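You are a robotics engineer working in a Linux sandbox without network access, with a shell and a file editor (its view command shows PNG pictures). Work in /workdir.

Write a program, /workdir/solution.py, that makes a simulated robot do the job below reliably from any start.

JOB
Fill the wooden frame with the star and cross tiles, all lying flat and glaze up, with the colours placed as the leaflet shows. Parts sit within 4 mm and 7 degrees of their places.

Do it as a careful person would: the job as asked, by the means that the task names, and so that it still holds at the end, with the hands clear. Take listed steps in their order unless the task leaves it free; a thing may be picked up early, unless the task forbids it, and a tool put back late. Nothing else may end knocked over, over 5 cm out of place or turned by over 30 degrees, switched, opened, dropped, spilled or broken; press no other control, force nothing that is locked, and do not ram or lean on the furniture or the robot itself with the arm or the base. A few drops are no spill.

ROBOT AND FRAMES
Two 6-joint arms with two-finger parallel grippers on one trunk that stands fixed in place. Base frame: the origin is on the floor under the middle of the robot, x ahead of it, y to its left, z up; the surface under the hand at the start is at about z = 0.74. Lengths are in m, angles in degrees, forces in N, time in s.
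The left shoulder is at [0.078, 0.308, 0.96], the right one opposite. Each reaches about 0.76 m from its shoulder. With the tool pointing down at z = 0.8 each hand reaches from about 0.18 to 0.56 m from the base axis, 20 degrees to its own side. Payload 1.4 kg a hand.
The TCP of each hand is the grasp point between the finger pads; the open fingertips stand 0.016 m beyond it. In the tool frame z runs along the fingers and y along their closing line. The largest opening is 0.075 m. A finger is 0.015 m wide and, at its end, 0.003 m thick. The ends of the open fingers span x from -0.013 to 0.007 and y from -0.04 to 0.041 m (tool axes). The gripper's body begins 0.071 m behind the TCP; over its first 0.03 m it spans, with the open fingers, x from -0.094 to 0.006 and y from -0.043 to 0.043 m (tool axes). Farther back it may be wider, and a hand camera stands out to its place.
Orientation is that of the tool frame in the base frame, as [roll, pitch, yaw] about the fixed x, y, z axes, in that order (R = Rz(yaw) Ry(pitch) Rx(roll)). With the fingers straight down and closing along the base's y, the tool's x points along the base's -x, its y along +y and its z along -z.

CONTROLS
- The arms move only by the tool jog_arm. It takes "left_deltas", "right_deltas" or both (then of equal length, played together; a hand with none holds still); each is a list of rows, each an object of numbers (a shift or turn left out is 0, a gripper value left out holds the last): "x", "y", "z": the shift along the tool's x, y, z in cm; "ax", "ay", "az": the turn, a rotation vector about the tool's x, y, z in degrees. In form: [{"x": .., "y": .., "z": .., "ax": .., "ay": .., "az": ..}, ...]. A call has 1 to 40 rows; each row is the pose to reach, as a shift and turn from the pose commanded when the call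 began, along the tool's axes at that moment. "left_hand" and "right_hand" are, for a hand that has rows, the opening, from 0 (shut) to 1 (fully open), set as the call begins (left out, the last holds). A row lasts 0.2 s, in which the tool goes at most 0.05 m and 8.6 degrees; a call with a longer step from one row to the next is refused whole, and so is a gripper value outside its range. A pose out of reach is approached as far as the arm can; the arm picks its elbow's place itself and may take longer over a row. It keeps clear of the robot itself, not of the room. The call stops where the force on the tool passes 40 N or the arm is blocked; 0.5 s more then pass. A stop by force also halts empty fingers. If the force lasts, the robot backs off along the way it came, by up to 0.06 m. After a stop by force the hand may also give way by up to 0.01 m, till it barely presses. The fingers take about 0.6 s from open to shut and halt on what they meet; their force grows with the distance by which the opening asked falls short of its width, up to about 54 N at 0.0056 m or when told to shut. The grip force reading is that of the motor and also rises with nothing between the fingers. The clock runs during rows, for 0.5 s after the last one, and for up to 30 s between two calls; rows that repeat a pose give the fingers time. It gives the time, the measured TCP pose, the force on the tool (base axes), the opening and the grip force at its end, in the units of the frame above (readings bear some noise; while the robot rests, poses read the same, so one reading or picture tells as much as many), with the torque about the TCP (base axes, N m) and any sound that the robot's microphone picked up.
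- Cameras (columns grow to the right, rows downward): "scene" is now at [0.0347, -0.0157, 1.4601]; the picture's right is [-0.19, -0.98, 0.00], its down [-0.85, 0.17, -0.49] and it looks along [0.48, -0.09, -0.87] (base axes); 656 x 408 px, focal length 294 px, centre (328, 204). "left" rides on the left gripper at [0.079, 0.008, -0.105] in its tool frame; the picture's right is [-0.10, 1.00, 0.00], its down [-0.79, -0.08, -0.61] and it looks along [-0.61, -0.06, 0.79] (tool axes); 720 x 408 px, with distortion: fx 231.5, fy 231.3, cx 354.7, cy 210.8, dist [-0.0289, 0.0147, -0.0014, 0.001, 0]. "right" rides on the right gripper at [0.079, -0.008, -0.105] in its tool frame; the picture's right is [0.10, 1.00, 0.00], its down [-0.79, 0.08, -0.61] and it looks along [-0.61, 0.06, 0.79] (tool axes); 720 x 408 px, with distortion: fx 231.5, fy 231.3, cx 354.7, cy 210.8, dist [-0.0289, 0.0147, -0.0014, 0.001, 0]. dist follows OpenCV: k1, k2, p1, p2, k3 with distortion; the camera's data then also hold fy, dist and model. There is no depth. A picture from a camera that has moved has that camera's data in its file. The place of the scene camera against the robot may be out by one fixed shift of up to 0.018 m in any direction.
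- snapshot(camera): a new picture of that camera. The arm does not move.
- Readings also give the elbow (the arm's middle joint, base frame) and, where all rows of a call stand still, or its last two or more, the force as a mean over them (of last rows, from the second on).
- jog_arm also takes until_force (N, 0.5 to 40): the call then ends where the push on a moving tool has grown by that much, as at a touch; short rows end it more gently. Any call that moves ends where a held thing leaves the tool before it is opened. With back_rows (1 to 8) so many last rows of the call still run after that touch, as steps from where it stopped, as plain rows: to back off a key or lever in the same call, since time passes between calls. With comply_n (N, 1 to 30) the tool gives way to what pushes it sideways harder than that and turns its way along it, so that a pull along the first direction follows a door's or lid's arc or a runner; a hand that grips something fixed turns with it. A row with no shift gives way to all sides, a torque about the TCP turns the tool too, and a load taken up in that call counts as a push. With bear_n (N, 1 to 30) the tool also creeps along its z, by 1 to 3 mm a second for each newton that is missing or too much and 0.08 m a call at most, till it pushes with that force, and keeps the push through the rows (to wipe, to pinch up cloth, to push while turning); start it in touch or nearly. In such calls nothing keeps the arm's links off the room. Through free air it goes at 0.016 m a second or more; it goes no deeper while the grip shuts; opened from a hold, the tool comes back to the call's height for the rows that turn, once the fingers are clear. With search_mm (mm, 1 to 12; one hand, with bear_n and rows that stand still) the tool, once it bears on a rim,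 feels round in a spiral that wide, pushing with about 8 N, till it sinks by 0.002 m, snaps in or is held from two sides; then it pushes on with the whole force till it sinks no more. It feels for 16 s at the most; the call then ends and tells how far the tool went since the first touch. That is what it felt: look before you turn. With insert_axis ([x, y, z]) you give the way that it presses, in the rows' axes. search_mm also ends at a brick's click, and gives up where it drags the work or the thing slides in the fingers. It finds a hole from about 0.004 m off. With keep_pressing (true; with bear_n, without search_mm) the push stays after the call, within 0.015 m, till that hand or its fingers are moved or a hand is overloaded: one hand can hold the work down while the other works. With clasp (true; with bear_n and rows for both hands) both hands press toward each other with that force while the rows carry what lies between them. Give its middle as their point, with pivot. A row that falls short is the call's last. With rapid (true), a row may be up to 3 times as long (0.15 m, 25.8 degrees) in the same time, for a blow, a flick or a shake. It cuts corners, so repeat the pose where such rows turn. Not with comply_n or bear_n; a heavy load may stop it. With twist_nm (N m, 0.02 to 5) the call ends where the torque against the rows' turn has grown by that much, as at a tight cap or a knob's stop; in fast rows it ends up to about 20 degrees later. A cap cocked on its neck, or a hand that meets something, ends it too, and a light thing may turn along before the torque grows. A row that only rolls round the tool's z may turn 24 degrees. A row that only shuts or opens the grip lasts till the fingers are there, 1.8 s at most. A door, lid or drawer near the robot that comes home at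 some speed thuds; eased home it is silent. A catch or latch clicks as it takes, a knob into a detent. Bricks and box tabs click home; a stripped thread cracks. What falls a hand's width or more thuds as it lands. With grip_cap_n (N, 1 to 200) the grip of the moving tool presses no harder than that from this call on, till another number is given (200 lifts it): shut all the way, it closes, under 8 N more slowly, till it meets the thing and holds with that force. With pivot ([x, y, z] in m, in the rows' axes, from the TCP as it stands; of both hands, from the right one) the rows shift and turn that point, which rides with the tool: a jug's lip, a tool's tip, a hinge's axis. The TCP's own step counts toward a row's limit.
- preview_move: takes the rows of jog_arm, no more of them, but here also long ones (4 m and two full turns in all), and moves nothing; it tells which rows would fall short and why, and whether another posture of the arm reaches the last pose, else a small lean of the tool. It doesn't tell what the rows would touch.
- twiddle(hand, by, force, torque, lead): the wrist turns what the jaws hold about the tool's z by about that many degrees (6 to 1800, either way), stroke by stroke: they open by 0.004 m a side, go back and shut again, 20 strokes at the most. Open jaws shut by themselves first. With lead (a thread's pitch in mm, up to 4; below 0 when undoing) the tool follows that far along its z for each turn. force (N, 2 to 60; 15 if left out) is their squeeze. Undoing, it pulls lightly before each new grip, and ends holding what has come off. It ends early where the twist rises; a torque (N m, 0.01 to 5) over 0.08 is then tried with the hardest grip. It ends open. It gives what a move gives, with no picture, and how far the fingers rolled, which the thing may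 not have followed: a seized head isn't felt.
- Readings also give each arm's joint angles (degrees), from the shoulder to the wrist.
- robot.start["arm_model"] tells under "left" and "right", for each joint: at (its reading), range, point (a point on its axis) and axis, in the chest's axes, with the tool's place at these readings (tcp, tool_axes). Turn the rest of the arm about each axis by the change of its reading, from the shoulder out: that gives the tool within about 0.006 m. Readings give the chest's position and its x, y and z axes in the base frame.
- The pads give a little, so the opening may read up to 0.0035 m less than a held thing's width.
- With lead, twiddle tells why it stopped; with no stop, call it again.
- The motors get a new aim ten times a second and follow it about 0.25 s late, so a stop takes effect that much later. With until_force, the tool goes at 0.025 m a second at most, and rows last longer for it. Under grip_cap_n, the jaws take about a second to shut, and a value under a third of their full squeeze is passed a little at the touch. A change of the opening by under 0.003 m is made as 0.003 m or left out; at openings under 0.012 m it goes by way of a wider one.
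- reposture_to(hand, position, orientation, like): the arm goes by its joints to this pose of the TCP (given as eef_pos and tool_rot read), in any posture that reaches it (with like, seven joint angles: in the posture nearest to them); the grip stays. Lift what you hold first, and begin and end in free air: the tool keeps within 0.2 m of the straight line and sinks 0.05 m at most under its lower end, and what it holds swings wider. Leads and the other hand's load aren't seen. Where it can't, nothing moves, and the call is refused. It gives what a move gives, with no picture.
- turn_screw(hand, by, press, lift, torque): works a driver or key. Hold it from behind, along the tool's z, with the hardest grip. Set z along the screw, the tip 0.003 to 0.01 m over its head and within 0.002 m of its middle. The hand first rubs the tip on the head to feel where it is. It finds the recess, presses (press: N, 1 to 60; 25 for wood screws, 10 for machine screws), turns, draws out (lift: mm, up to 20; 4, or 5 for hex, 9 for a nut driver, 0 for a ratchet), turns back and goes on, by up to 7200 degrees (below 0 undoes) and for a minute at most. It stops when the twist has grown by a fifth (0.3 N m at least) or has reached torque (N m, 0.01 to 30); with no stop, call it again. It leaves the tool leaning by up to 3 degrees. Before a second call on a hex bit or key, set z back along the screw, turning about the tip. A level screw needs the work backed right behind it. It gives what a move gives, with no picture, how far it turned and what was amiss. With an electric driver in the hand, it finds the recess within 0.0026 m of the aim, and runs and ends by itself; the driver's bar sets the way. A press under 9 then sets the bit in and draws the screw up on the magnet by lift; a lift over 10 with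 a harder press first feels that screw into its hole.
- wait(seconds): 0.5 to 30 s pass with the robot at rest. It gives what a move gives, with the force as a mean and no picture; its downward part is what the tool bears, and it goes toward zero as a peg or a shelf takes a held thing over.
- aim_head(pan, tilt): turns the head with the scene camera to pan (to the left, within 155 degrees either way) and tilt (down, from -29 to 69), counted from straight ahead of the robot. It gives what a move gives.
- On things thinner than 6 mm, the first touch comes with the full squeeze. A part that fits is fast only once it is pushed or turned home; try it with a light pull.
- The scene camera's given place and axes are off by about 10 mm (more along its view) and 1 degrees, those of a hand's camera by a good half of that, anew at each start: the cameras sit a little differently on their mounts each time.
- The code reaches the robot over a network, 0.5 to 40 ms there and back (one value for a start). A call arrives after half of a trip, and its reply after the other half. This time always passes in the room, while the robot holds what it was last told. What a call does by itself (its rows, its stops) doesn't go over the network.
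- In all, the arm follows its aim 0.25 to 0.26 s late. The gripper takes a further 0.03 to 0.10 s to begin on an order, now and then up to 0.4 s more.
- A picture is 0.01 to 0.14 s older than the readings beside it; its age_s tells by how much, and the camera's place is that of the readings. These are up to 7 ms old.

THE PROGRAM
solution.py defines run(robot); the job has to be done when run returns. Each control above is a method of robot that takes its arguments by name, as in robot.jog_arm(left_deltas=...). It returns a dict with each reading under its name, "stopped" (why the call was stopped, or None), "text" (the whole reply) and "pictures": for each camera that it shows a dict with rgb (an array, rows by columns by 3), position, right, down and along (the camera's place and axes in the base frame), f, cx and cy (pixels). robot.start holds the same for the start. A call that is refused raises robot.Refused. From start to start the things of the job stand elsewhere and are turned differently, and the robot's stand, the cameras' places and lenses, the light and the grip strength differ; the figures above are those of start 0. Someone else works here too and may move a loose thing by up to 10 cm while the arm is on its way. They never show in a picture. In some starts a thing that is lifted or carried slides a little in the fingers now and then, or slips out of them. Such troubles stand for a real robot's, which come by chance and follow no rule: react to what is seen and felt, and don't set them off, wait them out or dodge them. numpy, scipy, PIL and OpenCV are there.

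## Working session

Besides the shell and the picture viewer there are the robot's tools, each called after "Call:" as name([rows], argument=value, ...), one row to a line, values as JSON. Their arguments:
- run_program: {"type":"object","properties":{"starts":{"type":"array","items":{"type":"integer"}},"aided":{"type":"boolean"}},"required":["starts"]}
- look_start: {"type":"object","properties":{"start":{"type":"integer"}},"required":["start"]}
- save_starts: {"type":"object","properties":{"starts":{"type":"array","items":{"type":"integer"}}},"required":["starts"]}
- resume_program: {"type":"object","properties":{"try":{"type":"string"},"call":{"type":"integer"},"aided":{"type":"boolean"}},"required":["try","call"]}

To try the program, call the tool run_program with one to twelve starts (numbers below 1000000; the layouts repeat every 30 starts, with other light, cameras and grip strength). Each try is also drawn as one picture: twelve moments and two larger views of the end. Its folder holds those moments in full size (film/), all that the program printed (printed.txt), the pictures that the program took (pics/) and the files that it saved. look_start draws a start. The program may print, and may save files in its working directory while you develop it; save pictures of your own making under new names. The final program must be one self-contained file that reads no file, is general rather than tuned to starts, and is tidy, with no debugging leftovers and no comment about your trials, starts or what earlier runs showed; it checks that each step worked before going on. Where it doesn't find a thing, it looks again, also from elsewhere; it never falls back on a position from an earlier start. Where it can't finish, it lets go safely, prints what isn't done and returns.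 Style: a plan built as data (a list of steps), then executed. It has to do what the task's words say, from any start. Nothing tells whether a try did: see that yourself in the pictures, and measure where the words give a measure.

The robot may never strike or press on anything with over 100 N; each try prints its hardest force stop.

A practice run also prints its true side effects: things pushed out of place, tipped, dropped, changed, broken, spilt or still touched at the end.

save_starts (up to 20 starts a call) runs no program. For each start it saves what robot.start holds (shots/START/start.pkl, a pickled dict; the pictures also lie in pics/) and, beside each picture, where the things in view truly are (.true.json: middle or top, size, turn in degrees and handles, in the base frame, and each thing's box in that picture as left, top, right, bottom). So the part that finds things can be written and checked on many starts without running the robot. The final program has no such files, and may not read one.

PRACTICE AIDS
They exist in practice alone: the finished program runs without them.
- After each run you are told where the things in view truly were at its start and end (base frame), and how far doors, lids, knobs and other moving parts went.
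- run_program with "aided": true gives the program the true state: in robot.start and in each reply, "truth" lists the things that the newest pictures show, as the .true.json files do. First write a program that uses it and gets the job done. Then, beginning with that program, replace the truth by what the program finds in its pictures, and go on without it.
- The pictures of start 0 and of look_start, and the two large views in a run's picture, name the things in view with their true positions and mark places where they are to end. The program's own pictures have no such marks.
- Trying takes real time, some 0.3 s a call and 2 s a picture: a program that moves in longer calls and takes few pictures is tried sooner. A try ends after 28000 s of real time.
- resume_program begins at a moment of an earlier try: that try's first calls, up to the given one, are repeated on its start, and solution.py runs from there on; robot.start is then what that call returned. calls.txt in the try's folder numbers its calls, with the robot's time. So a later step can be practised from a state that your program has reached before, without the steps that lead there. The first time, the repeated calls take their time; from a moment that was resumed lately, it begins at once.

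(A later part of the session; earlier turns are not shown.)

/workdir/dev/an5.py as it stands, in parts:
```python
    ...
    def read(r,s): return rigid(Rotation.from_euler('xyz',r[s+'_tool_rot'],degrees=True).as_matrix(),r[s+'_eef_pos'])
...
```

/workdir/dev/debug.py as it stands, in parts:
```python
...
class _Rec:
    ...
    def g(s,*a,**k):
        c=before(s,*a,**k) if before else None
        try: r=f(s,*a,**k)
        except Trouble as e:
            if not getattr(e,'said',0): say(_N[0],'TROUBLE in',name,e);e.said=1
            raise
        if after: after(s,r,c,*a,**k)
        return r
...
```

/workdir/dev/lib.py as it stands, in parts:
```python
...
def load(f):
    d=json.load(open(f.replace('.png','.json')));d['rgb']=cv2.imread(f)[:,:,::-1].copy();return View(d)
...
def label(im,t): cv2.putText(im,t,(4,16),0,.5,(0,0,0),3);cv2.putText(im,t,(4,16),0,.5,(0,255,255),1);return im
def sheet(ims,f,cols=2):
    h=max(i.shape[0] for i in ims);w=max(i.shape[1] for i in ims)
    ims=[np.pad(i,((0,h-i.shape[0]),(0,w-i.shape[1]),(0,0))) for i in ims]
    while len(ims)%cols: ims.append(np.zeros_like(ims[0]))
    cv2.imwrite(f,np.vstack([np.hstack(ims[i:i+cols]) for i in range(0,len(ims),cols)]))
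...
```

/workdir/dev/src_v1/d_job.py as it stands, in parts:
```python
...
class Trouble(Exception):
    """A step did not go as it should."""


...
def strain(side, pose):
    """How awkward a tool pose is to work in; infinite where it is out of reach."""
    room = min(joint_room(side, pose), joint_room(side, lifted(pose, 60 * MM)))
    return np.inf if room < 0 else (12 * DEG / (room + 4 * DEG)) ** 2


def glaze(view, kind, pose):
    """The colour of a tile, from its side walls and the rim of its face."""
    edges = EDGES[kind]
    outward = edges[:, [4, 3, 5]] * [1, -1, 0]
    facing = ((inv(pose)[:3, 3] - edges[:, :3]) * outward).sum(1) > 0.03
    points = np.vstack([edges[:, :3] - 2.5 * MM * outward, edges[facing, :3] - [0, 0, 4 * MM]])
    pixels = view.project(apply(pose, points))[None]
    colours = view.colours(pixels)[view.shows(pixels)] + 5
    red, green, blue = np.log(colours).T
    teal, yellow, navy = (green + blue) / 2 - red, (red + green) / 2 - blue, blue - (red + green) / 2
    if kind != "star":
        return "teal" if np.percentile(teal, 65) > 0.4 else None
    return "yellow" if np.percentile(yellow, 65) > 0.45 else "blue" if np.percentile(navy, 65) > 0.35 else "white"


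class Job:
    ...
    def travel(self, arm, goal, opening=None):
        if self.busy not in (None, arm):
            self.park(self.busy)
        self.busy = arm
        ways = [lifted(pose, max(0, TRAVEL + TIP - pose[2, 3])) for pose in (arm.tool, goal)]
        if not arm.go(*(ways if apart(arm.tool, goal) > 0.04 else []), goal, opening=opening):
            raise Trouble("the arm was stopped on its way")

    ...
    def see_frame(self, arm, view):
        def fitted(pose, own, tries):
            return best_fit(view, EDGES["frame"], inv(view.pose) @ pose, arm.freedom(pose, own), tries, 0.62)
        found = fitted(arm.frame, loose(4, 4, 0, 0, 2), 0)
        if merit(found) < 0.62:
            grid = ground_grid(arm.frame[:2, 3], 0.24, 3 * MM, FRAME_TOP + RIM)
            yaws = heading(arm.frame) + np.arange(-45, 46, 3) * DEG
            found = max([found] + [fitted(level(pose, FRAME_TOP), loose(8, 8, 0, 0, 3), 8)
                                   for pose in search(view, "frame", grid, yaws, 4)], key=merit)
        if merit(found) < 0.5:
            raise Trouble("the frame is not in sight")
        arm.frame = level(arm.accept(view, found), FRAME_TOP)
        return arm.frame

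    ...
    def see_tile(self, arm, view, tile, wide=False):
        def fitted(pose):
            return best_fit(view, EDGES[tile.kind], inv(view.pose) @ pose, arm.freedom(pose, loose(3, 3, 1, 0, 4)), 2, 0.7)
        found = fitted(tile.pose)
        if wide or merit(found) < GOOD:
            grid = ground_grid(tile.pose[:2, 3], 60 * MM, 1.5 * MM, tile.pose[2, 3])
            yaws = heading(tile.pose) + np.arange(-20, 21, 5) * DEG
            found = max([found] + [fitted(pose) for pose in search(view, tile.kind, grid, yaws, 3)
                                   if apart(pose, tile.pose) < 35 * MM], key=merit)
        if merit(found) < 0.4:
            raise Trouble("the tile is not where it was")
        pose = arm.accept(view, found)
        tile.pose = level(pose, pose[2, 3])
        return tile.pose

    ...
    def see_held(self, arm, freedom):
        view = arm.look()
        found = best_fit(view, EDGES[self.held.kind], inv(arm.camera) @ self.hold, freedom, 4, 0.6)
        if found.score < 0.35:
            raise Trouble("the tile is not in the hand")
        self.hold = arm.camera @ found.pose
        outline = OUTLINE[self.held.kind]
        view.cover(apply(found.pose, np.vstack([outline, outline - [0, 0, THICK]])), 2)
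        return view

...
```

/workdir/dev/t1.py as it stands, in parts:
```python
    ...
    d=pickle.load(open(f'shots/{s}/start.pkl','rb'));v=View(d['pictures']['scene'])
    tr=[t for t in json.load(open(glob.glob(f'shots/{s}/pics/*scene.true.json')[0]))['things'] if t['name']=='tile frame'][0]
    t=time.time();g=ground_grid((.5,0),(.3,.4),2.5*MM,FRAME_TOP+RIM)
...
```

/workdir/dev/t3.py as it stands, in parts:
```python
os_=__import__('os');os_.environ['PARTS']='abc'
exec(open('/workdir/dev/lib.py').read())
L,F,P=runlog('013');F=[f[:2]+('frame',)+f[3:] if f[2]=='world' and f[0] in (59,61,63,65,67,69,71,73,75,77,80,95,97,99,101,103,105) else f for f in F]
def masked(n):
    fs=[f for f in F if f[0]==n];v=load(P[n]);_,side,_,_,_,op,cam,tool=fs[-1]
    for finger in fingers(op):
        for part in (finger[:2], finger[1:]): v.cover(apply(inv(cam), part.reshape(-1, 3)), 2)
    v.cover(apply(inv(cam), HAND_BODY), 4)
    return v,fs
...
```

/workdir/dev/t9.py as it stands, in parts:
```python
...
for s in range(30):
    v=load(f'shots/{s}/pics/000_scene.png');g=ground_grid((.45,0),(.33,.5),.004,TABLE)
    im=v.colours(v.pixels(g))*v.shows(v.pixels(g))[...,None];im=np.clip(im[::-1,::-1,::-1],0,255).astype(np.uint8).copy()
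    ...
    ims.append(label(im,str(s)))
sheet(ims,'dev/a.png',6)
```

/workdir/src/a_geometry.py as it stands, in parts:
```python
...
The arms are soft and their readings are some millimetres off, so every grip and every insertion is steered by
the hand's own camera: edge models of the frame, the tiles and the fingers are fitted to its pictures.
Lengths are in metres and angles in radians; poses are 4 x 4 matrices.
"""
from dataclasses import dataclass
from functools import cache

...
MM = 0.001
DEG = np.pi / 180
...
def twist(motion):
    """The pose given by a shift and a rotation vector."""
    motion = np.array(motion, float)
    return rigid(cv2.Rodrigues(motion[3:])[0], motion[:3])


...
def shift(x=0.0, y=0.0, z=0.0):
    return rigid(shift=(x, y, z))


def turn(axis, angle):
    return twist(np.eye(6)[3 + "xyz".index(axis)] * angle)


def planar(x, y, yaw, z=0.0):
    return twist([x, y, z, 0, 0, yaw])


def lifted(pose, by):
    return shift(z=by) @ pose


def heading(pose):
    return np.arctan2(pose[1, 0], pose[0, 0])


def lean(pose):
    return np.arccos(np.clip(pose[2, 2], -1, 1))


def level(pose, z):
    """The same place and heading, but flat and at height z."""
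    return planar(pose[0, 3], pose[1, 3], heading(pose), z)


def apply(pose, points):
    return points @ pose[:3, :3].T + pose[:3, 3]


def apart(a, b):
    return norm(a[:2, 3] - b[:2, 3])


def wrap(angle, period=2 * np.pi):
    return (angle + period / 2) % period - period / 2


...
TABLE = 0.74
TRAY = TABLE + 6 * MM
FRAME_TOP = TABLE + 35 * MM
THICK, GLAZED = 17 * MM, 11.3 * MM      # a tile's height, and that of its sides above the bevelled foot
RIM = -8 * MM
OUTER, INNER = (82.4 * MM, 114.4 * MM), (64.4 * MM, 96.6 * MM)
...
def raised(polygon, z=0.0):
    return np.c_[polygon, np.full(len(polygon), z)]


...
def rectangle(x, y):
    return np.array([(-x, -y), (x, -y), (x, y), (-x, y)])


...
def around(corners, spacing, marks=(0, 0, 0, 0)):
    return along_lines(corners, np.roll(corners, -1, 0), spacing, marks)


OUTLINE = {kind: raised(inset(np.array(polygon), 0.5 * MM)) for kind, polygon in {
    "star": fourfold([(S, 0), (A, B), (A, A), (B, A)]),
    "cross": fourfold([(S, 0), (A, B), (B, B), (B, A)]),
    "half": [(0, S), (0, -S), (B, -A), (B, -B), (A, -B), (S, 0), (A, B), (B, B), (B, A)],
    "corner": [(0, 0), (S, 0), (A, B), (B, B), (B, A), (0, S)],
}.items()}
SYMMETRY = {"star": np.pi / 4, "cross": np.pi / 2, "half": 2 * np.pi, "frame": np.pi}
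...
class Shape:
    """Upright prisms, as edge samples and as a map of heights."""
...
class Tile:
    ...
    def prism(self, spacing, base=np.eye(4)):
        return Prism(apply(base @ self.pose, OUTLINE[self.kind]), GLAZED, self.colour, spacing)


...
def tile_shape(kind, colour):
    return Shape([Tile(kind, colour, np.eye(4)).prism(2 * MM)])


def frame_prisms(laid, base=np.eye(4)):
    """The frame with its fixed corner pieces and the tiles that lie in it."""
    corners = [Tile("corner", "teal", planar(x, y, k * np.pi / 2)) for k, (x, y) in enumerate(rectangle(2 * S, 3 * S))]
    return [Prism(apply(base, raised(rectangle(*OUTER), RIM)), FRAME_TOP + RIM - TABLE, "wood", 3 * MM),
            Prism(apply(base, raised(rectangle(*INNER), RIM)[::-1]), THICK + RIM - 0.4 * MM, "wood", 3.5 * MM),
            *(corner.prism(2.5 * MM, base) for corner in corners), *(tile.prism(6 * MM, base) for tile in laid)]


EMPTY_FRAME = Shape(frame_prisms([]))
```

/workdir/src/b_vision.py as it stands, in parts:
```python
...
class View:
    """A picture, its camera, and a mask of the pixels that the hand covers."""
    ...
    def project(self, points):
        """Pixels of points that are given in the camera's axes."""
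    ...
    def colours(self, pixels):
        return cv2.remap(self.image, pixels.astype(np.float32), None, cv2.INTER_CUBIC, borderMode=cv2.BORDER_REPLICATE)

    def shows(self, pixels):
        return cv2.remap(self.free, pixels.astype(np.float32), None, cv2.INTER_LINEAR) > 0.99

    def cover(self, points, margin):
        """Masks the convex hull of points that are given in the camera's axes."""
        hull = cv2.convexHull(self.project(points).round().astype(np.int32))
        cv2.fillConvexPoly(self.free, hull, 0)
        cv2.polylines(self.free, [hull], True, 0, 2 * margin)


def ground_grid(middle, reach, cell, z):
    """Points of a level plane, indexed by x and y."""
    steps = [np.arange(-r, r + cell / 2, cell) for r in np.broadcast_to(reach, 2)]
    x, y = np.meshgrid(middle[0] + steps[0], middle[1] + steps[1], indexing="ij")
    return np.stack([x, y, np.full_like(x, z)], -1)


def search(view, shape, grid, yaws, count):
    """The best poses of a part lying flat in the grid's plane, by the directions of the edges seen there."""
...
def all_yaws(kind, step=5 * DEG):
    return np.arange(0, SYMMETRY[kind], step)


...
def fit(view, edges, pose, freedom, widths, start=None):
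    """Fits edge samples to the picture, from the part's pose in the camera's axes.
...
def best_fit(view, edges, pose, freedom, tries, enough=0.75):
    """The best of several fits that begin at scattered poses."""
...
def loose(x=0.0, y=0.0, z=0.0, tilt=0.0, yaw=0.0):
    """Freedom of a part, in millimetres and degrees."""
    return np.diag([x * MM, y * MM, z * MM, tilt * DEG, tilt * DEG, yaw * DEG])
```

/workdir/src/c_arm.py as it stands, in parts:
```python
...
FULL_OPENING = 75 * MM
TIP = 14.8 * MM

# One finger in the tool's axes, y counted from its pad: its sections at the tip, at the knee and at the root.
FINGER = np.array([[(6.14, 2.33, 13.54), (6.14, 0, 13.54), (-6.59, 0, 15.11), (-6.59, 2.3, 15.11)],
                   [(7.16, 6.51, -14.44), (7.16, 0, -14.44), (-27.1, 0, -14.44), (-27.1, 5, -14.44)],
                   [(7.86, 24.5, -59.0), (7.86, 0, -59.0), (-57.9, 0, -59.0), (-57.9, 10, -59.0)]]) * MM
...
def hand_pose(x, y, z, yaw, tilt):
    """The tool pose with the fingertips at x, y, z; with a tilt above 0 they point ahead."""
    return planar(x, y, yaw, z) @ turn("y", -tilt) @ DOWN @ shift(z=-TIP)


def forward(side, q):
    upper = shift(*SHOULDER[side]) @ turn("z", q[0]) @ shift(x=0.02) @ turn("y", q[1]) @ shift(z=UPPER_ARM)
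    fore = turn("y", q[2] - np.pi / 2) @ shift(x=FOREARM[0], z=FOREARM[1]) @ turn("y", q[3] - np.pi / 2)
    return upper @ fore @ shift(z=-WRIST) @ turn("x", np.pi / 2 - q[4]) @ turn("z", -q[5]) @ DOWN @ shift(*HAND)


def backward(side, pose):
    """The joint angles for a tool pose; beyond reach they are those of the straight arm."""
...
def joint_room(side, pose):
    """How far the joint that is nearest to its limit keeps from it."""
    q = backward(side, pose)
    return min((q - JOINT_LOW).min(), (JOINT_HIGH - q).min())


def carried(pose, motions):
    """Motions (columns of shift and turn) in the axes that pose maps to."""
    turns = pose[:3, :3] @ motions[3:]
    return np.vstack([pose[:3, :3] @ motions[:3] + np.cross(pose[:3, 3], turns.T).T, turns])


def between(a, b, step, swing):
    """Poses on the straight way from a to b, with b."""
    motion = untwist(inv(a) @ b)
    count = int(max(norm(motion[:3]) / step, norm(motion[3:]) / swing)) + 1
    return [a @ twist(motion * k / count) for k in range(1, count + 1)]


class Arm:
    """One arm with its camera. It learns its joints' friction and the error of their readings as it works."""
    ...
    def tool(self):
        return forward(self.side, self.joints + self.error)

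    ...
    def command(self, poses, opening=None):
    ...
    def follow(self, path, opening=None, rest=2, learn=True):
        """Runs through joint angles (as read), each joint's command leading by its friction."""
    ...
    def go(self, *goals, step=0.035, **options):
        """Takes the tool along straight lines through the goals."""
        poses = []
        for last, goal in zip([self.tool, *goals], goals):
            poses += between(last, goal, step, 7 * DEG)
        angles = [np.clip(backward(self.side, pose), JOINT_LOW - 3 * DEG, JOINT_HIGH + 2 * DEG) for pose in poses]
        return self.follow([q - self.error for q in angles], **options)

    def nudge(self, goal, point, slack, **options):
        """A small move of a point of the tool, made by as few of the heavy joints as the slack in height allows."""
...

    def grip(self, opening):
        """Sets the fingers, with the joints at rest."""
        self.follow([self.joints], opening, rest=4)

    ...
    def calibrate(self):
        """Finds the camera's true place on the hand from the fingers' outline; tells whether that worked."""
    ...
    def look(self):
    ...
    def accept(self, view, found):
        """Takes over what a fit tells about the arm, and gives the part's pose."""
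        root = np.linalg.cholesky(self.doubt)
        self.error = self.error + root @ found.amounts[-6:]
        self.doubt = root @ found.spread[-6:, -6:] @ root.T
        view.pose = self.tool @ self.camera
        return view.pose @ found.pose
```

```bash
cd /workdir; cat > src/d_plan.py <<'E'


# ---------------------------------------------------------------- choosing grips and places

GRIP_DEPTH = 7 * MM
TILTS = np.arange(0, 41, 5) * DEG
PLATFORM = 0.165        # the hand has to stay ahead of this x
HAND_OUTLINE = np.array([(0.1, 0.03, -0.11), (0.1, -0.03, -0.11), (-0.095, 0.045, -0.09), (-0.095, -0.045, -0.09)])

# Where the fingertips take each kind of tile (x and heading in its axes), its width there, and the grip's drawback.
GRIPS = {"star": [(0, (22.5 + 45 * k) * DEG, 55 * MM, 0) for k in range(8)],
         "cross": [(0, (45 + 90 * k) * DEG, 45 * MM, 0) for k in range(4)],
         "half": [(15.9 * MM, np.pi / 2, 31 * MM, 0), (15.9 * MM, -np.pi / 2, 31 * MM, 0),
                  (19.5 * MM, 0, 18 * MM, 0.5), (19.5 * MM, np.pi, 18 * MM, 4)]}


def grip_pose(x, yaw, tilt, z=0.0):
    """The tool pose whose pads reach GRIP_DEPTH below z and are centred on x at that height."""
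    pose = hand_pose(0, 0, 0, 0, tilt)
    tip, knee = apply(pose, FINGER[0, 1:3]), apply(pose, FINGER[1, 1:3])
    sunk = tip[:, 2].min() + GRIP_DEPTH
    section = tip + (knee - tip) * ((sunk - tip[:, 2]) / (knee - tip)[:, 2])[:, None]
    return planar(x, 0, yaw, z) @ shift(-section[:, 0].mean(), 0, -sunk) @ pose


@cache
def fingertips(opening, margin):
    """Points on the ends of both fingers, grown by a margin."""
    points = []
    for side in (1, -1):
        for share in (0, 0.15, 0.3, 0.5):
            section = (1 - share) * FINGER[0] + share * FINGER[1] + margin * np.array([(1, 1, 0), (1, 0, 0), (-1, 0, 0), (-1, 1, 0)])
            section = (section + [0, opening / 2, 0]) * [1, side, 1]
            points += [section, around(section, 3 * MM)[:, :3]]
    return np.vstack(points)


def headroom(obstacles, pose, opening, margin):
    """How far the fingers can sink from a tool pose before they meet an obstacle."""
    points = apply(pose, fingertips(round(opening, 3), margin))
    return (points[:, 2] - obstacles.heights(points)[:, 0]).min()


def strain(side, pose):
    """How awkward a tool pose is to work in; infinite where it is out of reach."""
    room = joint_room(side, pose)
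    if room < 0 or apply(pose, HAND_OUTLINE)[:, 0].min() < PLATFORM:
        return np.inf
    room = min(room, joint_room(side, lifted(pose, 50 * MM)))
    return np.inf if room < 0 else (12 * DEG / (room + 4 * DEG)) ** 2 + 0.3 * backward(side, pose)[5] ** 2


@dataclass
class Grasp:
    side: str
    pose: np.ndarray        # of the tool, in the tile's axes
    tilt: float
    width: float            # of the tile between the pads
    opening: float          # with which the fingers come down
    cost: float


@cache
def all_grasps(kind):
    return [Grasp(side, grip_pose(x, yaw, tilt), tilt, width, width + 20 * MM, drawback + ((tilt - 8 * DEG) / (25 * DEG)) ** 2)
            for side in SHOULDER for x, yaw, width, drawback in GRIPS[kind] for tilt in TILTS]


def pickups(tile, obstacles):
    """The grasps that reach a tile with the fingers clear of its neighbours."""
    for grasp in all_grasps(tile.kind):
        pose = tile.pose @ grasp.pose
        cost = grasp.cost + strain(grasp.side, pose)
        for spare, margin, drawback in ((20, 4, 0), (14, 3, 0.5), (9, 2, 2), (6, 1, 6), (4, 0, 12)) if cost < np.inf else ():
            opening = grasp.width + spare * MM
            if min(headroom(obstacles, pose, gap, margin * MM) for gap in (opening, grasp.width + 3 * MM)) > 0:
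                yield replace(grasp, opening=opening, cost=cost + drawback)
                break


def insertion(grasp, kind, frame, slot):
    """The cost of setting a tile into a slot with a grasp, and the best of the tile's like turns for that."""
    turned = [slot @ turn("z", spin) for spin in np.arange(0, 6.2, SYMMETRY[kind])]
    costs = [2 * strain(grasp.side, frame @ pose @ grasp.pose) for pose in turned]
    return min(costs) + (grasp.tilt / (18 * DEG)) ** 2, turned[np.argmin(costs)]


class Cloth:
    """The free part of the table, as the scene camera shows it, in the frame's axes."""
    CELL = 4 * MM

    def __init__(self, view, frame):
        self.frame = frame
        self.grid = ground_grid((0.48, 0), (0.36, 0.68), self.CELL, TABLE)
        pixels = view.pixels(self.grid)
        hue = np.log(np.maximum(cv2.blur(view.colours(pixels), (2, 2)), 0) + 10)
        hue -= hue.mean(2, keepdims=True)
        beside = (abs(apply(inv(frame), self.grid)[..., :2]) - OUTER).max(2)
        shown = view.shows(pixels)
        bare = shown & (norm(hue - np.median(hue[(beside > 0.01) & (beside < 0.03)], 0), axis=2) < 0.085)
        view.cover(apply(inv(view.pose) @ frame, np.vstack([raised(rectangle(*OUTER), z) for z in (0, TABLE - FRAME_TOP)])), 3)
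        self.bare = self.distances(bare)
        self.bare_without_frame = self.distances(bare | shown & ~view.shows(pixels))

    def distances(self, free):
        """How far each cell is from the nearest thing; below 0 within one."""
        free = cv2.medianBlur(free.astype(np.uint8), 3)
        outside, inside = (cv2.distanceTransform(np.pad(cells, 1), cv2.DIST_L2, 5)[1:-1, 1:-1] for cells in (free, 1 - free))
        return (outside - inside) * self.CELL

    def room(self, distances, points):
        cells = ((apply(self.frame, points) - self.grid[0, 0])[:, :2] / self.CELL).round().astype(int)
        return distances[tuple(np.clip(cells, 0, np.array(distances.shape) - 1).T)]


def awkwardness(frame):
    """How far a pose of the frame is from that in which both arms work best."""
    return ((frame[0, 3] - 0.335) / 0.025) ** 2 + (frame[1, 3] / 0.06) ** 2 + ((heading(frame) + 8 * DEG) / (18 * DEG)) ** 2


def drag_path(start, goal):
    """Poses of the frame on its way to a goal; it leaves the gap between the trays before it moves sideways."""
    (dx, dy), swing = goal[:2, 3] - start[:2, 3], heading(goal) - heading(start)
    return [planar(start[0, 3] + dx * t, start[1, 3] + dy * t ** 3, heading(start) + swing * min(1, 1.5 * t), FRAME_TOP)
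            for t in (0.35, 0.7, 0.85, 1)]


def work_place(cloth, frame):
    """The handiest pose to which the frame can be slid over bare cloth."""
    rim = around(raised(rectangle(*OUTER)), 15 * MM)[:, :3]

    def cost(goal):
        rooms = [cloth.room(cloth.bare_without_frame, apply(inv(frame) @ pose, rim)).min() for pose in drag_path(frame, goal)]
        return awkwardness(goal) + (np.maximum(14 * MM - np.array(rooms), 0) ** 2).sum() / (7 * MM) ** 2

    return min((planar(x, frame[1, 3] + y, yaw * DEG, FRAME_TOP) for x in np.arange(0.32, 0.43, 0.015)
                for y in np.arange(-0.14, 0.141, 0.01) for yaw in (-16, -8, 0, 8)), key=cost)
E
rm src/d_job.py; cat > src/e_job.py <<'E'


# ---------------------------------------------------------------- the job

TRAVEL = FRAME_TOP + 35 * MM        # height of the fingertips on the way
DETOUR = 5.0                        # cost of setting a tile down and taking it anew
GOOD, POOR = 0.55, 0.38             # scores of fits


class Trouble(Exception):
    """A step did not go as it should."""


def outward(arm):
    return 1 if arm.side == "left" else -1


def glaze(view, kind, pose):
    """The colour of a tile, from its side walls and the rim of its face."""
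    edges = tile_shape(kind, "white").top
    outside = edges[:, [4, 3, 5]] * [1, -1, 0]
    pixels = view.project(apply(pose, edges[:, :3] - 2 * MM * outside))[None]
    red, green, blue = np.log(np.maximum(view.colours(pixels)[view.shows(pixels)], 0) + 5).T
    teal, yellow = (green + blue) / 2 - red, (red + green) / 2 - blue
    if kind != "star":
        return "teal" if np.percentile(teal, 65) > 0.35 else None
    return "yellow" if np.percentile(yellow, 65) > 0.45 else "blue" if np.percentile(-yellow, 65) > 0.3 else "white"


def sideways(off, kind):
    """The farthest that a corner of a tile's foot is from where it belongs, seen from above."""
    foot = OUTLINE[kind] - [0, 0, THICK - 3 * MM]
    return norm((apply(off, foot) - foot)[:, :2], axis=1).max()


class Job:
    def __init__(self, robot):
        self.robot = robot
        self.arms = {side: Arm(robot, side) for side in SHOULDER}
        self.busy = None            # the arm that is out over the table
        self.home = None            # where the frame lay at first
        self.tiles = []             # loose tiles
        self.laid = []              # tiles in the frame, in its axes
        self.shape = EMPTY_FRAME
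        self.held = None            # the tile in the hand, with its pose in the tool's axes
        self.setbacks = 0
        self.chance = np.random.default_rng(0)

    # ---- moving about

    def park(self, arm):
        rest = hand_pose(0.25, 0.46 * outward(arm), 0.93, 25 * DEG * outward(arm), 0)
        arm.go(lifted(arm.tool, max(0, 0.87 - arm.tool[2, 3])), rest, step=0.045, rest=0)
        if self.busy is arm:
            self.busy = None

    def travel(self, arm, goal, opening=None):
        if self.busy not in (None, arm):
            self.park(self.busy)
        self.busy = arm
        ways = [lifted(pose, max(0, TRAVEL - apply(pose, FINGERTIP)[2])) for pose in (arm.tool, goal)]
        if not arm.go(*(ways if apart(arm.tool, goal) > 0.03 else []), goal, opening=opening):
            raise Trouble("the arm was stopped on its way")

    def hover(self, arm, x, y):
        """Takes the open hand to where its camera looks down on a place."""
        swing = np.arctan2(y - SHOULDER[arm.side][1], x - SHOULDER[arm.side][0])
        poses = [planar(x, y, yaw, 0.885) @ hand_pose(-back, 0, 0, 0, tilt * DEG) for yaw in (swing / 3, swing)
                 for back, tilt in ((-0.02, -10), (0.02, 5), (0.06, 15), (0.11, 25), (0.16, 30))]
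        costs = [strain(arm.side, pose) + 0.3 * (k % 5) + 0.4 * (k // 5) for k, pose in enumerate(poses)]
        if min(costs) == np.inf:
            raise Trouble("the place cannot be looked at")
        self.travel(arm, poses[np.argmin(costs)], FULL_OPENING)
        return arm.look()

    def nearer_arm(self, y):
        return self.arms["left" if y > 0 else "right"]

    # ---- the frame

    def survey(self):
        """Looks over the table with the scene camera; corrects each arm's idea of the frame where that is far off."""
        if self.busy:
            self.park(self.busy)
        grid = ground_grid((0.48, 0), (0.34, 0.45), 2.5 * MM, FRAME_TOP + RIM)
        for pan, tilt in ((0, 62), (15, 55), (-15, 55), (0, 68)):
            self.robot.aim_head(pan=pan, tilt=tilt)
            view = View(self.robot.snapshot(camera="scene")["pictures"]["scene"])
            poses = [inv(view.pose) @ level(pose, FRAME_TOP) for pose in search(view, EMPTY_FRAME, grid, all_yaws("frame", 3 * DEG), 8)]
            fits = [fit(view, self.shape.edges(pose), pose, loose(10, 10, 12, 1, 4), (5, 3, 2, 2)) for pose in poses]
            if fits and merit(found := max(fits, key=merit)) > POOR:
                break
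        else:
            raise Trouble("the frame is not in sight")
        seen = view.pose @ found.pose
        for arm in self.arms.values():
            known = np.eye(4) if arm.frame is None else arm.frame
            swing = wrap(heading(seen) - heading(known), np.pi)
            if apart(seen, known) > 45 * MM or abs(swing) > 8 * DEG:
                arm.frame = planar(*seen[:2, 3], heading(known) + swing, FRAME_TOP)
        return Cloth(view, level(seen @ turn("z", np.pi * (seen[:3, 0] @ arm.frame[:3, 0] < 0)), FRAME_TOP))

    def see_frame(self, arm, view):
        def fitted(pose, own, tries):
            there = inv(view.pose) @ pose
            return best_fit(view, self.shape.edges(there), there, arm.freedom(pose, own), tries, GOOD)

        found = fitted(arm.frame, loose(4, 4, 0, 0, 2), 3)
        if merit(found) < GOOD:
            grid = ground_grid(arm.frame[:2, 3], 0.16, 3 * MM, FRAME_TOP + RIM)
            yaws = heading(arm.frame) + np.arange(-45, 46, 3) * DEG
            found = max([found] + [fitted(level(pose, FRAME_TOP), loose(8, 8, 0, 0, 3), 4)
                                   for pose in search(view, EMPTY_FRAME, grid, yaws, 5)], key=merit)
        if merit(found) < POOR:
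            raise Trouble("the frame is not where it was")
        arm.frame = level(arm.accept(view, found), FRAME_TOP)
        for other in self.arms.values():
            if apart(other.frame, arm.frame) > 25 * MM:
                other.frame = arm.frame
        return arm.frame

    def steer(self, arm, locate, sideways_slack, upright_slack):
        """Moves the fingertips to the pose that locate finds anew in each picture; tells whether they got there."""
        for _ in range(6):
            goal = locate(arm.look())
            miss = apply(goal, FINGERTIP) - apply(arm.tool, FINGERTIP)
            if norm(miss[:2]) < sideways_slack and abs(miss[2]) < upright_slack:
                return True
            arm.nudge(goal, FINGERTIP, 0.7 * upright_slack)
        return False

    def pull_frame(self):
        """Pinches the frame's near wall and slides it to where both arms reach every slot."""
        cloth = self.survey()
        frame = self.arms["right"].frame
        goal = work_place(cloth, frame)
        if awkwardness(frame) < awkwardness(goal) + 3:
            return
        grips = [(arm, grip_pose(-(OUTER[0] + INNER[0]) / 2, yaw, tilt, RIM), tilt)
                 for arm in self.arms.values() for yaw in (-np.pi / 2, np.pi / 2) for tilt in TILTS]
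        costs = [strain(arm.side, frame @ pose) + strain(arm.side, goal @ pose) + (tilt / (20 * DEG)) ** 2 for arm, pose, tilt in grips]
        if min(costs) == np.inf:
            raise Trouble("the frame is out of reach")
        arm, pose, _ = grips[np.argmin(costs)]
        self.travel(arm, lifted(arm.frame @ pose, 60 * MM), 45 * MM)
        if apart(frame, self.see_frame(arm, arm.look())) > 45 * MM:
            raise Trouble("the frame has been moved")
        path = drag_path(arm.frame, arm.frame @ inv(frame) @ goal)
        arm.go(lifted(arm.frame @ pose, 22 * MM))
        self.steer(arm, lambda view: lifted(self.see_frame(arm, view) @ pose, 18 * MM), 4 * MM, 8 * MM)
        if not self.steer(arm, lambda view: self.see_frame(arm, view) @ pose, 4 * MM, 2 * MM):
            raise Trouble("the fingers did not get onto the frame's wall")
        arm.grip(0)
        for stop in path + path[-1:] * 2:
            if abs(arm.opening - (OUTER[0] - INNER[0])) > 5 * MM:
                raise Trouble("the frame is not in the hand")
            if apart(self.see_frame(arm, arm.look()), stop) > 8 * MM:
                hold = inv(arm.tool) @ arm.frame
                arm.haul(stop @ inv(hold))
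                arm.frame = level(arm.tool @ hold, FRAME_TOP)
        arm.follow([arm.joints])
        arm.grip(35 * MM)
        arm.go(lifted(arm.tool, 50 * MM))
        self.see_frame(arm, arm.look())

    # ---- finding tiles

    def spot(self, arm, view, middle, reach, heights=(TRAY + THICK,), tilt=0):
        """Brings the list of loose tiles up to date with what a picture shows about a place."""
        own, finds = loose(5, 5, 4, tilt, 5), []
        for z in heights:
            grid = ground_grid(middle, reach, 1.5 * MM, z)
            for kind in GRIPS:
                shape = tile_shape(kind, "white" if kind == "star" else "teal")
                for pose in search(view, shape, grid, all_yaws(kind), 12):
                    there = inv(view.pose) @ pose
                    found = fit(view, shape.edges(there), there, arm.freedom(pose, own), (8, 5, 3, 2, 2))
                    if found.seen > 0.65 and merit(found) > 0.48 and (colour := glaze(view, kind, found.pose)):
                        finds.append((merit(found) + 0.1 * (kind != "half"), Tile(kind, colour, pose @ twist(own @ found.amounts[:6]))))
        fresh = []
        for _, tile in sorted(finds, key=lambda find: -find[0]):
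            if all(apart(tile.pose, other.pose) > 27 * MM for other in fresh):
                fresh.append(tile)
        fresh = [tile for tile in fresh if self.is_loose(tile, inv(arm.frame) @ tile.pose)]

        def outdated(old):
            in_sight = view.shows(view.pixels(apply(old.pose, OUTLINE[old.kind]))[None]).all()
            near = abs(old.pose[:2, 3] - middle).max() < reach - 10 * MM and norm(old.pose[:3, 3] - view.pose[:3, 3]) < 0.27
            return in_sight and near or any(apart(old.pose, tile.pose) < 30 * MM for tile in fresh)

        self.tiles = fresh + [old for old in self.tiles if not outdated(old)]

    def is_loose(self, tile, place):
        """Whether a tile seen at this place in the frame's axes is neither a laid one nor a corner piece."""
        if (abs(place[:2, 3]) > np.array(OUTER) + 10 * MM).any():
            return True
        seated = any(apart(place, laid.pose) < 25 * MM for laid in self.laid) and place[2, 3] < 8 * MM
        return not seated and place[2, 3] > -8 * MM

    def look_about(self, x, y):
        arm = self.nearer_arm(y)
        view = self.hover(arm, x, y)
        heights = (TRAY + THICK,)
        if apart(shift(x, y), arm.frame) < 0.15:
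            self.see_frame(arm, view)
            heights += (FRAME_TOP + 3 * MM, FRAME_TOP + THICK)
        self.spot(arm, view, (x, y), 0.2, heights, 8 * (len(heights) > 1))

    def find_tiles(self, wanted):
        """Looks from one place after another, the likeliest first, until all the wanted tiles are known."""
        def missing():
            return Counter(wanted) - Counter((tile.kind, tile.colour) for tile in self.tiles)

        (x0, y0), frame = self.home[:2, 3], self.arms["right"].frame
        trays = {side: [(np.clip(x0, 0.46, 0.56) + dx, y0 + side * dy) for dx, dy in ((-0.06, 0.3), (0.03, 0.3), (0.11, 0.28))] for side in (1, -1)}
        first = 1 if any(kind == "star" for kind, _ in missing()) else -1
        elsewhere = [(x, y) for y in (0.48, 0.3, 0.1, -0.1, -0.3, -0.48) for x in (0.3, 0.42, 0.54, 0.66)[::1 if y in (0.48, 0.1, -0.3) else -1]]
        for x, y in trays[first] + trays[-first] + [tuple(frame[:2, 3])] + elsewhere:
            if not missing():
                return
            try:
                self.look_about(x, y)
            except Trouble:
                continue
        if missing():
            raise Trouble("not found: " + ", ".join(" ".join(name[::-1]) for name in missing()))

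    def see_tile(self, arm, view, tile):
        flat = lean(tile.pose) < 5 * DEG
        there = inv(view.pose) @ tile.pose
        freedom = arm.freedom(tile.pose, loose(3, 3, 1.5, 0 if flat else 4, 4))
        found = best_fit(view, tile_shape(tile.kind, tile.colour).edges(there), there, freedom, 6, GOOD)
        if merit(found) < POOR:
            self.tiles.remove(tile)
            raise Trouble("the tile is not where it was")
        pose = arm.accept(view, found)
        tile.pose = level(pose, pose[2, 3]) if flat else pose
        return tile.pose

    def obstacles(self, tile):
        others = [other.prism(1) for other in self.tiles if other is not tile]
        return Shape(frame_prisms(self.laid, self.nearer_arm(tile.pose[1, 3]).frame) + others)

    # ---- planning

    def whim(self):
        """After setbacks, other grips get their chance."""
        return self.chance.uniform(0, 1.5 * self.setbacks)

    def direct_route(self, tiles, slot):
        routes = [(np.inf, None, None, None)]
        for tile in tiles:
            for grasp in pickups(tile, self.obstacles(tile)):
                cost, turned = insertion(grasp, tile.kind, self.arms[grasp.side].frame, slot)
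                routes.append((grasp.cost + cost + self.whim(), tile, grasp, turned))
        return min(routes, key=lambda route: route[0])

    def detour(self, tiles, slot):
        """The best way to set a tile down on bare cloth, so that a good grip takes it from there into its slot."""
        cloth, kind, frame = self.survey(), tiles[0].kind, self.arms["right"].frame
        firsts = [(tile, grasp) for tile in tiles for grasp in pickups(tile, self.obstacles(tile))]
        firsts = sorted(firsts, key=lambda first: first[1].cost + self.whim())[:16]
        lasts = [(grasp.cost + insertion(grasp, kind, frame, slot)[0], grasp) for grasp in all_grasps(kind) if grasp.tilt < 22 * DEG]
        lasts = sorted(lasts, key=lambda last: last[0])[:24]
        places = ground_grid((0.42, 0), (0.16, 0.48), 0.04, TABLE + THICK).reshape(-1, 3)
        routes = [(np.inf, None, None, None)]
        for x, y, z in places[cloth.room(cloth.bare, apply(inv(frame), places)) > 65 * MM] if firsts else ():
            for yaw in np.arange(0, 6.2, 30 * DEG):
                rest = planar(x, y, yaw, z)
                cost, k = min((grasp.cost + strain(grasp.side, rest @ grasp.pose), k) for k, (_, grasp) in enumerate(firsts))
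                if cost < np.inf:
                    cost += min(later + strain(grasp.side, rest @ grasp.pose) for later, grasp in lasts)
                    routes.append((cost + DETOUR + 2 * apart(rest, firsts[k][0].pose), *firsts[k], rest))
        return min(routes, key=lambda route: route[0])

    # ---- handling tiles

    def approach(self, tile, grasp):
        """Looks at a tile and its neighbours from above; gives it as seen now, and the grasp as it now fits."""
        arm = self.arms[grasp.side]
        self.travel(arm, lifted(tile.pose @ grasp.pose, 55 * MM), FULL_OPENING)
        on_frame = tile.pose[2, 3] > TRAY + THICK + 6 * MM
        self.spot(arm, arm.look(), tile.pose[:2, 3], 0.14, (tile.pose[2, 3],), 8 * (on_frame or lean(tile.pose) > 5 * DEG))
        for now in self.tiles:
            swing = wrap(heading(now.pose) - heading(tile.pose), SYMMETRY[tile.kind])
            if (now.kind, now.colour) == (tile.kind, tile.colour) and apart(now.pose, tile.pose) < 25 * MM and abs(swing) < 15 * DEG:
                now.pose = now.pose @ turn("z", heading(tile.pose) + swing - heading(now.pose))
                for option in pickups(now, self.obstacles(now)):
                    if option.pose is grasp.pose and option.cost < grasp.cost + 2:
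                        return now, option
        raise Trouble("things have changed about the tile")

    def pick(self, tile, grasp):
        arm = self.arms[grasp.side]
        tile, grasp = self.approach(tile, grasp)
        spare = grasp.opening - grasp.width

        def goal(view, height):
            return self.see_tile(arm, view, tile) @ lifted(grasp.pose, height)

        arm.go(tile.pose @ lifted(grasp.pose, GRIP_DEPTH + 9 * MM), opening=grasp.opening)
        self.steer(arm, lambda view: goal(view, GRIP_DEPTH + 5 * MM), max(spare / 6, 1.2 * MM), 5 * MM)
        if not self.steer(arm, lambda view: goal(view, 0), 1.6 * MM, 1.3 * MM):
            raise Trouble("the fingers did not get down beside the tile")
        arm.grip(0)
        self.tiles.remove(tile)
        self.held, self.origin = Tile(tile.kind, tile.colour, inv(arm.tool) @ tile.pose), tile.pose
        self.width = grasp.width
        self.see_held(arm, loose(1.5, 1.5, 0.3, 0.7, 4))
        arm.go(lifted(arm.tool, 30 * MM), rest=0)

    def see_held(self, arm, freedom=loose(0.3, 0.3, 0.2, 0.6, 0.6)):
        """Finds the tile in the fingers, also where it has slid; gives the picture with the tile masked."""
        view, tile = arm.look(), self.held
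        if abs(arm.opening - self.width) > 9 * MM:
            raise Trouble("the tile is not in the hand")
        there = inv(arm.camera) @ tile.pose
        edges = tile_shape(tile.kind, tile.colour).edges(there)
        sliding = carried(inv(tile.pose), np.diag([3 * MM, 0.5 * MM, 3 * MM, 1 * DEG, 6 * DEG, 2 * DEG]))
        found, slid = best_fit(view, edges, there, freedom, 2, GOOD), best_fit(view, edges, there, sliding, 8, GOOD)
        if slid.score > found.score + 0.1:
            found = slid
        if found.score < 0.25:
            raise Trouble("the tile does not sit well in the hand")
        tile.pose = arm.camera @ found.pose
        for quarter in np.array_split(np.arange(len(OUTLINE[tile.kind])), 1):
            outline = OUTLINE[tile.kind][quarter]
            view.cover(apply(found.pose, np.vstack([outline, outline - [0, 0, THICK]])), 2)
        return view

    def let_go(self, arm):
        arm.grip(min(arm.opening + 8 * MM, FULL_OPENING))
        self.held = None
        arm.go(lifted(arm.tool, 14 * MM), lifted(arm.tool, 45 * MM), rest=0)

    def set_down(self, arm, rest):
        self.travel(arm, lifted(rest, 25 * MM) @ inv(self.held.pose))
        self.see_held(arm)
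        arm.go(lifted(rest, -1.5 * MM) @ inv(self.held.pose), step=0.008, learn=False)
        self.tiles.append(Tile(self.held.kind, self.held.colour, rest))
        self.let_go(arm)

    def insert(self, arm, slot):
        """Lines the held tile up over its slot and lowers it till the fingers are just above its neighbours."""
        tile = self.held

        def goal(height):
            return arm.frame @ lifted(slot, height) @ inv(tile.pose)

        def offset():
            self.see_frame(arm, self.see_held(arm))
            return inv(arm.frame @ slot) @ arm.tool @ tile.pose

        self.travel(arm, goal(THICK + 25 * MM))
        while apart(offset(), np.eye(4)) > 30 * MM:
            if strain(arm.side, goal(0)) == np.inf:
                raise Trouble("the slot is out of reach")
            self.travel(arm, goal(THICK + 25 * MM))
        arm.go(goal(THICK + 8 * MM))
        foot, deeper = np.array([0, 0, 3 * MM - THICK]), 0
        for attempt in range(20):
            off = offset()
            height, miss = off[2, 3], sideways(off, tile.kind)
            lowest = max(0, -headroom(self.shape, slot @ inv(tile.pose), arm.opening + 4 * MM, 4 * MM)) + 1.5 * MM
            engaged = height < THICK - 3 * MM
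            if engaged and (height < lowest + 1.5 * MM or deeper > 3):
                return self.let_go(arm)
            if engaged or miss < (1.2 + 0.1 * attempt) * MM and height < THICK + 9 * MM:
                arm.nudge(goal(max(lowest, height - 10 * MM) - max(deeper - 1, 0) * MM), apply(tile.pose, foot), 1 * MM, learn=False)
                deeper += engaged
            else:
                arm.nudge(goal(THICK + 4.5 * MM), apply(tile.pose, foot), 2 * MM)
        raise Trouble("the tile does not go into its slot")

    def measure(self, arm, view, tile):
        """The pose of a tile relative to its slot, or None where it is not seen there."""
        there = inv(view.pose) @ arm.frame @ tile.pose
        edges = self.own_edges(tile, there)
        found = best_fit(view, edges, there, loose(1, 1, 0.3, 0.5, 2), 3, GOOD)
        askew = best_fit(view, edges, there @ shift(z=4 * MM), loose(3, 3, 5, 7, 5), 12, 0.9)
        if askew.score > found.score + 0.12:
            found = askew
        return inv(there) @ found.pose if found.score > 0.3 else None

    def own_edges(self, tile, there):
        edges = tile_shape(tile.kind, tile.colour).edges(there)
        edges = edges[edges[:, 2] > -MM]
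        edges[:, 6:] = 0
        return edges

    def check(self, arm, tile):
        arm.grip(FULL_OPENING)
        view = arm.look()
        self.see_frame(arm, view)
        return self.measure(arm, view, tile)

    def lay(self, kind, colour, x, y, yaw):
        slot = planar(x * S, y * S, yaw * DEG)
        for detours in range(3):
            self.find_tiles([(kind, colour)])
            tiles = [tile for tile in self.tiles if (tile.kind, tile.colour) == (kind, colour)]
            cost, tile, grasp, turned = self.direct_route(tiles, slot)
            if cost > DETOUR + 4 + 1.5 * self.setbacks + 3 * detours and (detour := self.detour(tiles, slot))[0] < cost:
                self.pick(*detour[1:3])
                self.set_down(self.busy, detour[3])
            elif cost < np.inf:
                break
        else:
            raise Trouble("the tile cannot be taken to its slot")
        self.pick(tile, grasp)
        self.insert(self.busy, turned)
        tile = Tile(kind, colour, slot)
        self.check(self.busy, tile)
        self.laid.append(tile)
        self.shape = Shape(frame_prisms(self.laid))

    def recover(self):
        """Gets the hand empty and clear after a setback."""
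        arm = self.busy
        if arm is None:
            return
        if self.held and arm.opening > 10 * MM:
            self.set_down(arm, level(self.origin, self.origin[2, 3]))
        else:
            self.let_go(arm)

    # ---- the steps of the plan

    def get_ready(self):
        for arm in self.arms.values():
            self.park(arm)
        self.survey()
        self.home = self.arms["right"].frame
        for arm in self.arms.values():
            self.hover(arm, self.home[0, 3] - 0.03, self.home[1, 3] + 0.1 * outward(arm), look=False)
            if not arm.calibrate():
                raise Trouble("the fingers are not seen well")
            arm.grip(FULL_OPENING)
            self.see_frame(arm, arm.look())

    def take_stock(self):
        self.find_tiles([step[:2] for step in LEAFLET])

    def finish(self):
        self.park(self.busy)


# Kind, colour, lattice point and heading of each tile, in the leaflet's order; x points away from the robot, y to the left.
LEAFLET = [("half", "teal", 2, 1, 180), ("half", "teal", 2, -1, 180), ("half", "teal", 0, 3, -90),
           ("star", "yellow", 1, 2, 0), ("star", "white", 1, 0, 0), ("star", "blue", 1, -2, 0),
           ("half", "teal", 0, -3, 90), ("cross", "teal", 0, 1, 0), ("cross", "teal", 0, -1, 0),
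           ("star", "blue", -1, 2, 0), ("star", "white", -1, 0, 0), ("star", "yellow", -1, -2, 0),
           ("half", "teal", -2, 1, 0), ("half", "teal", -2, -1, 0)]

PLAN = [(Job.get_ready, ()), (Job.pull_frame, ()), (Job.take_stock, ()), *((Job.lay, tile) for tile in LEAFLET), (Job.finish, ())]


def run(robot):
    job = Job(robot)
    for step, arguments in PLAN:
        for job.setbacks in range(5):
            try:
                step(job, *arguments)
                break
            except Trouble as trouble:
                print(f"{step.__name__}{arguments}: {trouble}")
                job.recover()
        else:
            return
E
python3 - <<'E'
p='/workdir/src/a_geometry.py';s=open(p).read()
s=s.replace("from dataclasses import dataclass\n","from collections import Counter\nfrom dataclasses import dataclass, replace\n");open(p,'w').write(s)
p='/workdir/src/c_arm.py';s=open(p).read()
s=s.replace("TIP = 14.8 * MM\n","FINGERTIP = np.array([0, 0, 14.8 * MM])\n").replace("shift(z=-TIP)","shift(*-FINGERTIP)")
s=s.replace('''    def grip(self, opening):''','''    def haul(self, goal):
        """Moves the tool against a load, keeping the lead that its command has now."""
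        lead = backward(self.side, self.aim) - self.joints
        path = [backward(self.side, pose) - self.error + lead for pose in between(self.tool, goal, 0.02, 5 * DEG)]
        self.command([forward(self.side, q) for q in path + path[-1:] * 2])
        self.doubt = self.doubt + np.eye(6) * (0.5 * DEG) ** 2

    def grip(self, opening):''')
open(p,'w').write(s)
p='/workdir/src/e_job.py';s=open(p).read()
s=s.replace('''        self.travel(arm, poses[np.argmin(costs)], FULL_OPENING)
        return arm.look()
''','''        self.travel(arm, poses[np.argmin(costs)], FULL_OPENING)
''').replace("        view = self.hover(arm, x, y)\n        heights = (TRAY + THICK,)","        self.hover(arm, x, y)\n        view, heights = arm.look(), (TRAY + THICK,)").replace(", look=False","")
s=s.replace('''        for quarter in np.array_split(np.arange(len(OUTLINE[tile.kind])), 1):
            outline = OUTLINE[tile.kind][quarter]
            view.cover(apply(found.pose, np.vstack([outline, outline - [0, 0, THICK]])), 2)
''','''        view.cover(apply(found.pose, np.vstack([OUTLINE[tile.kind], OUTLINE[tile.kind] - [0, 0, THICK]])), 2)
''')
open(p,'w').write(s)
E
cat > dev/t10.py <<'E'
exec(open('/workdir/dev/lib.py').read())
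class R:
    def aim_head(s,**k): pass
    def snapshot(s,camera):
        d=json.load(open(s.f.replace('.png','.json')));d['rgb']=cv2.imread(s.f)[:,:,::-1].copy();return {'pictures':{'scene':d}}
class Ar:
    frame=None
ims=[];_m=merit
for s in range(30):
    j=Job.__new__(Job);j.robot=R();j.robot.f=f'shots/{s}/pics/000_scene.png';j.busy=None;j.arms={'left':Ar(),'right':Ar()};j.shape=EMPTY_FRAME
    sc=[]
    def merit(f): sc.append(round(_m(f),2));return _m(f)
    t=time.time()
    try: c=j.survey()
    except Trouble: print(s,'fail',sc);continue
    fr=j.arms['right'].frame;g=work_place(c,fr)
    tr=[t for t in json.load(open(j.robot.f.replace('.png','.true.json')))['things'] if 'frame' in t['name']][0]
    print(s,sorted(set(sc))[::-1][:2],'err %.0f'%(1e3*norm(fr[:2,3]-tr['centre'][:2])),'%.2f %.2f %.0f -> %.2f %.2f %.0f'%(*fr[:2,3],heading(fr)/DEG,*g[:2,3],heading(g)/DEG),end=' | ' if s%2==0 else '\n')
    v=load(j.robot.f);im=np.clip(v.colours(v.pixels(c.grid))[:,:,::-1],0,255).astype(np.uint8).copy();im[c.bare_without_frame<=0,2]=255
    for p in drag_path(fr,g)[-1:]:
        q=((apply(p,raised(rectangle(*OUTER)))-c.grid[0,0])[:,1::-1]/c.CELL).astype(np.int32);cv2.polylines(im,[q],True,(255,255,255))
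    ims.append(label(im[::-1,::-1][:,40:-40].copy(),str(s)))
sheet(ims,'dev/a.png',6)
E
time python3 dev/t10.py
```

```text
0 [np.float64(0.58), np.float64(0.28)] err 12 0.47 -0.08 15 -> 0.34 -0.04 -16 | 1 [np.float64(0.65), np.float64(0.64)] err 11 0.45 -0.03 -15 -> 0.34 0.00 -8
2 [np.float64(0.64), np.float64(0.63)] err 16 0.55 -0.10 -7 -> 0.34 -0.01 -8 | 3 [np.float64(0.63), np.float64(0.62)] err 7 0.49 0.04 -14 -> 0.34 0.01 -8
4 [np.float64(0.57), np.float64(0.56)] err 10 0.50 0.08 -2 -> 0.34 0.01 -8 | 5 [np.float64(0.58), np.float64(0.57)] err 32 0.50 -0.04 -32 -> 0.34 0.00 -8
6 [np.float64(0.56), np.float64(0.55)] err 14 0.59 0.03 21 -> 0.34 0.00 -8 | 7 [np.float64(0.66), np.float64(0.65)] err 20 0.59 -0.17 14 -> 0.34 -0.03 -8
8 [np.float64(0.55), np.float64(0.54)] err 11 0.53 0.06 7 -> 0.34 0.00 -8 | 9 [np.float64(0.62), np.float64(0.61)] err 12 0.47 -0.10 13 -> 0.34 -0.05 -8
10 [np.float64(0.53), np.float64(0.37)] err 16 0.51 0.01 9 -> 0.34 0.00 -8 | 11 [np.float64(0.55), np.float64(0.54)] err 13 0.50 -0.08 -29 -> 0.34 -0.02 -8
12 [np.float64(0.64), np.float64(0.63)] err 14 0.50 -0.08 3 -> 0.34 0.00 -8 | 13 [np.float64(0.57), np.float64(0.56)] err 16 0.53 0.04 -19 -> 0.34 0.00 0
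14 [np.float64(0.6), np.float64(0.59)] err 25 0.53 -0.03 -29 -> 0.34 0.00 -8 | 15 [np.float64(0.61), np.float64(0.6)] err 20 0.46 0.07 -14 -> 0.34 0.02 -8
16 [np.float64(0.52), np.float64(0.24)] err 22 0.47 0.03 15 -> 0.34 -0.00 -8 | 17 [np.float64(0.5), np.float64(0.29)] err 11 0.49 -0.13 36 -> 0.34 -0.05 -8
18 [np.float64(0.62), np.float64(0.6)] err 8 0.49 -0.08 25 -> 0.34 -0.03 -8 | 19 [np.float64(0.59), np.float64(0.58)] err 17 0.54 -0.05 7 -> 0.34 -0.00 -8
20 [np.float64(0.61), np.float64(0.6)] err 5 0.49 -0.13 10 -> 0.34 -0.05 -8 | 21 [np.float64(0.56), np.float64(0.55)] err 18 0.47 0.01 -14 -> 0.34 0.00 -8
22 [np.float64(0.59), np.float64(0.58)] err 28 0.52 0.07 23 -> 0.34 0.04 -8 | 23 [np.float64(0.59), np.float64(0.58)] err 20 0.48 -0.03 9 -> 0.34 -0.00 -8
24 [np.float64(0.57), np.float64(0.56)] err 27 0.63 0.01 -5 -> 0.34 -0.00 -8 | 25 [np.float64(0.66), np.float64(0.65)] err 10 0.58 -0.05 23 -> 0.34 -0.00 -8
26 [np.float64(0.59), np.float64(0.58)] err 15 0.51 0.06 20 -> 0.34 0.04 -8 | 27 [np.float64(0.61), np.float64(0.53)] err 7 0.49 -0.10 0 -> 0.34 -0.05 -8
28 [np.float64(0.56), np.float64(0.55)] err 19 0.48 -0.02 -13 -> 0.34 -0.00 -8 | 29 [np.float64(0.51), np.float64(0.5)] err 5 0.46 -0.03 6 -> 0.34 -0.00 -8
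real	0m22.796s
user	0m22.668s
sys	0m0.253s
```

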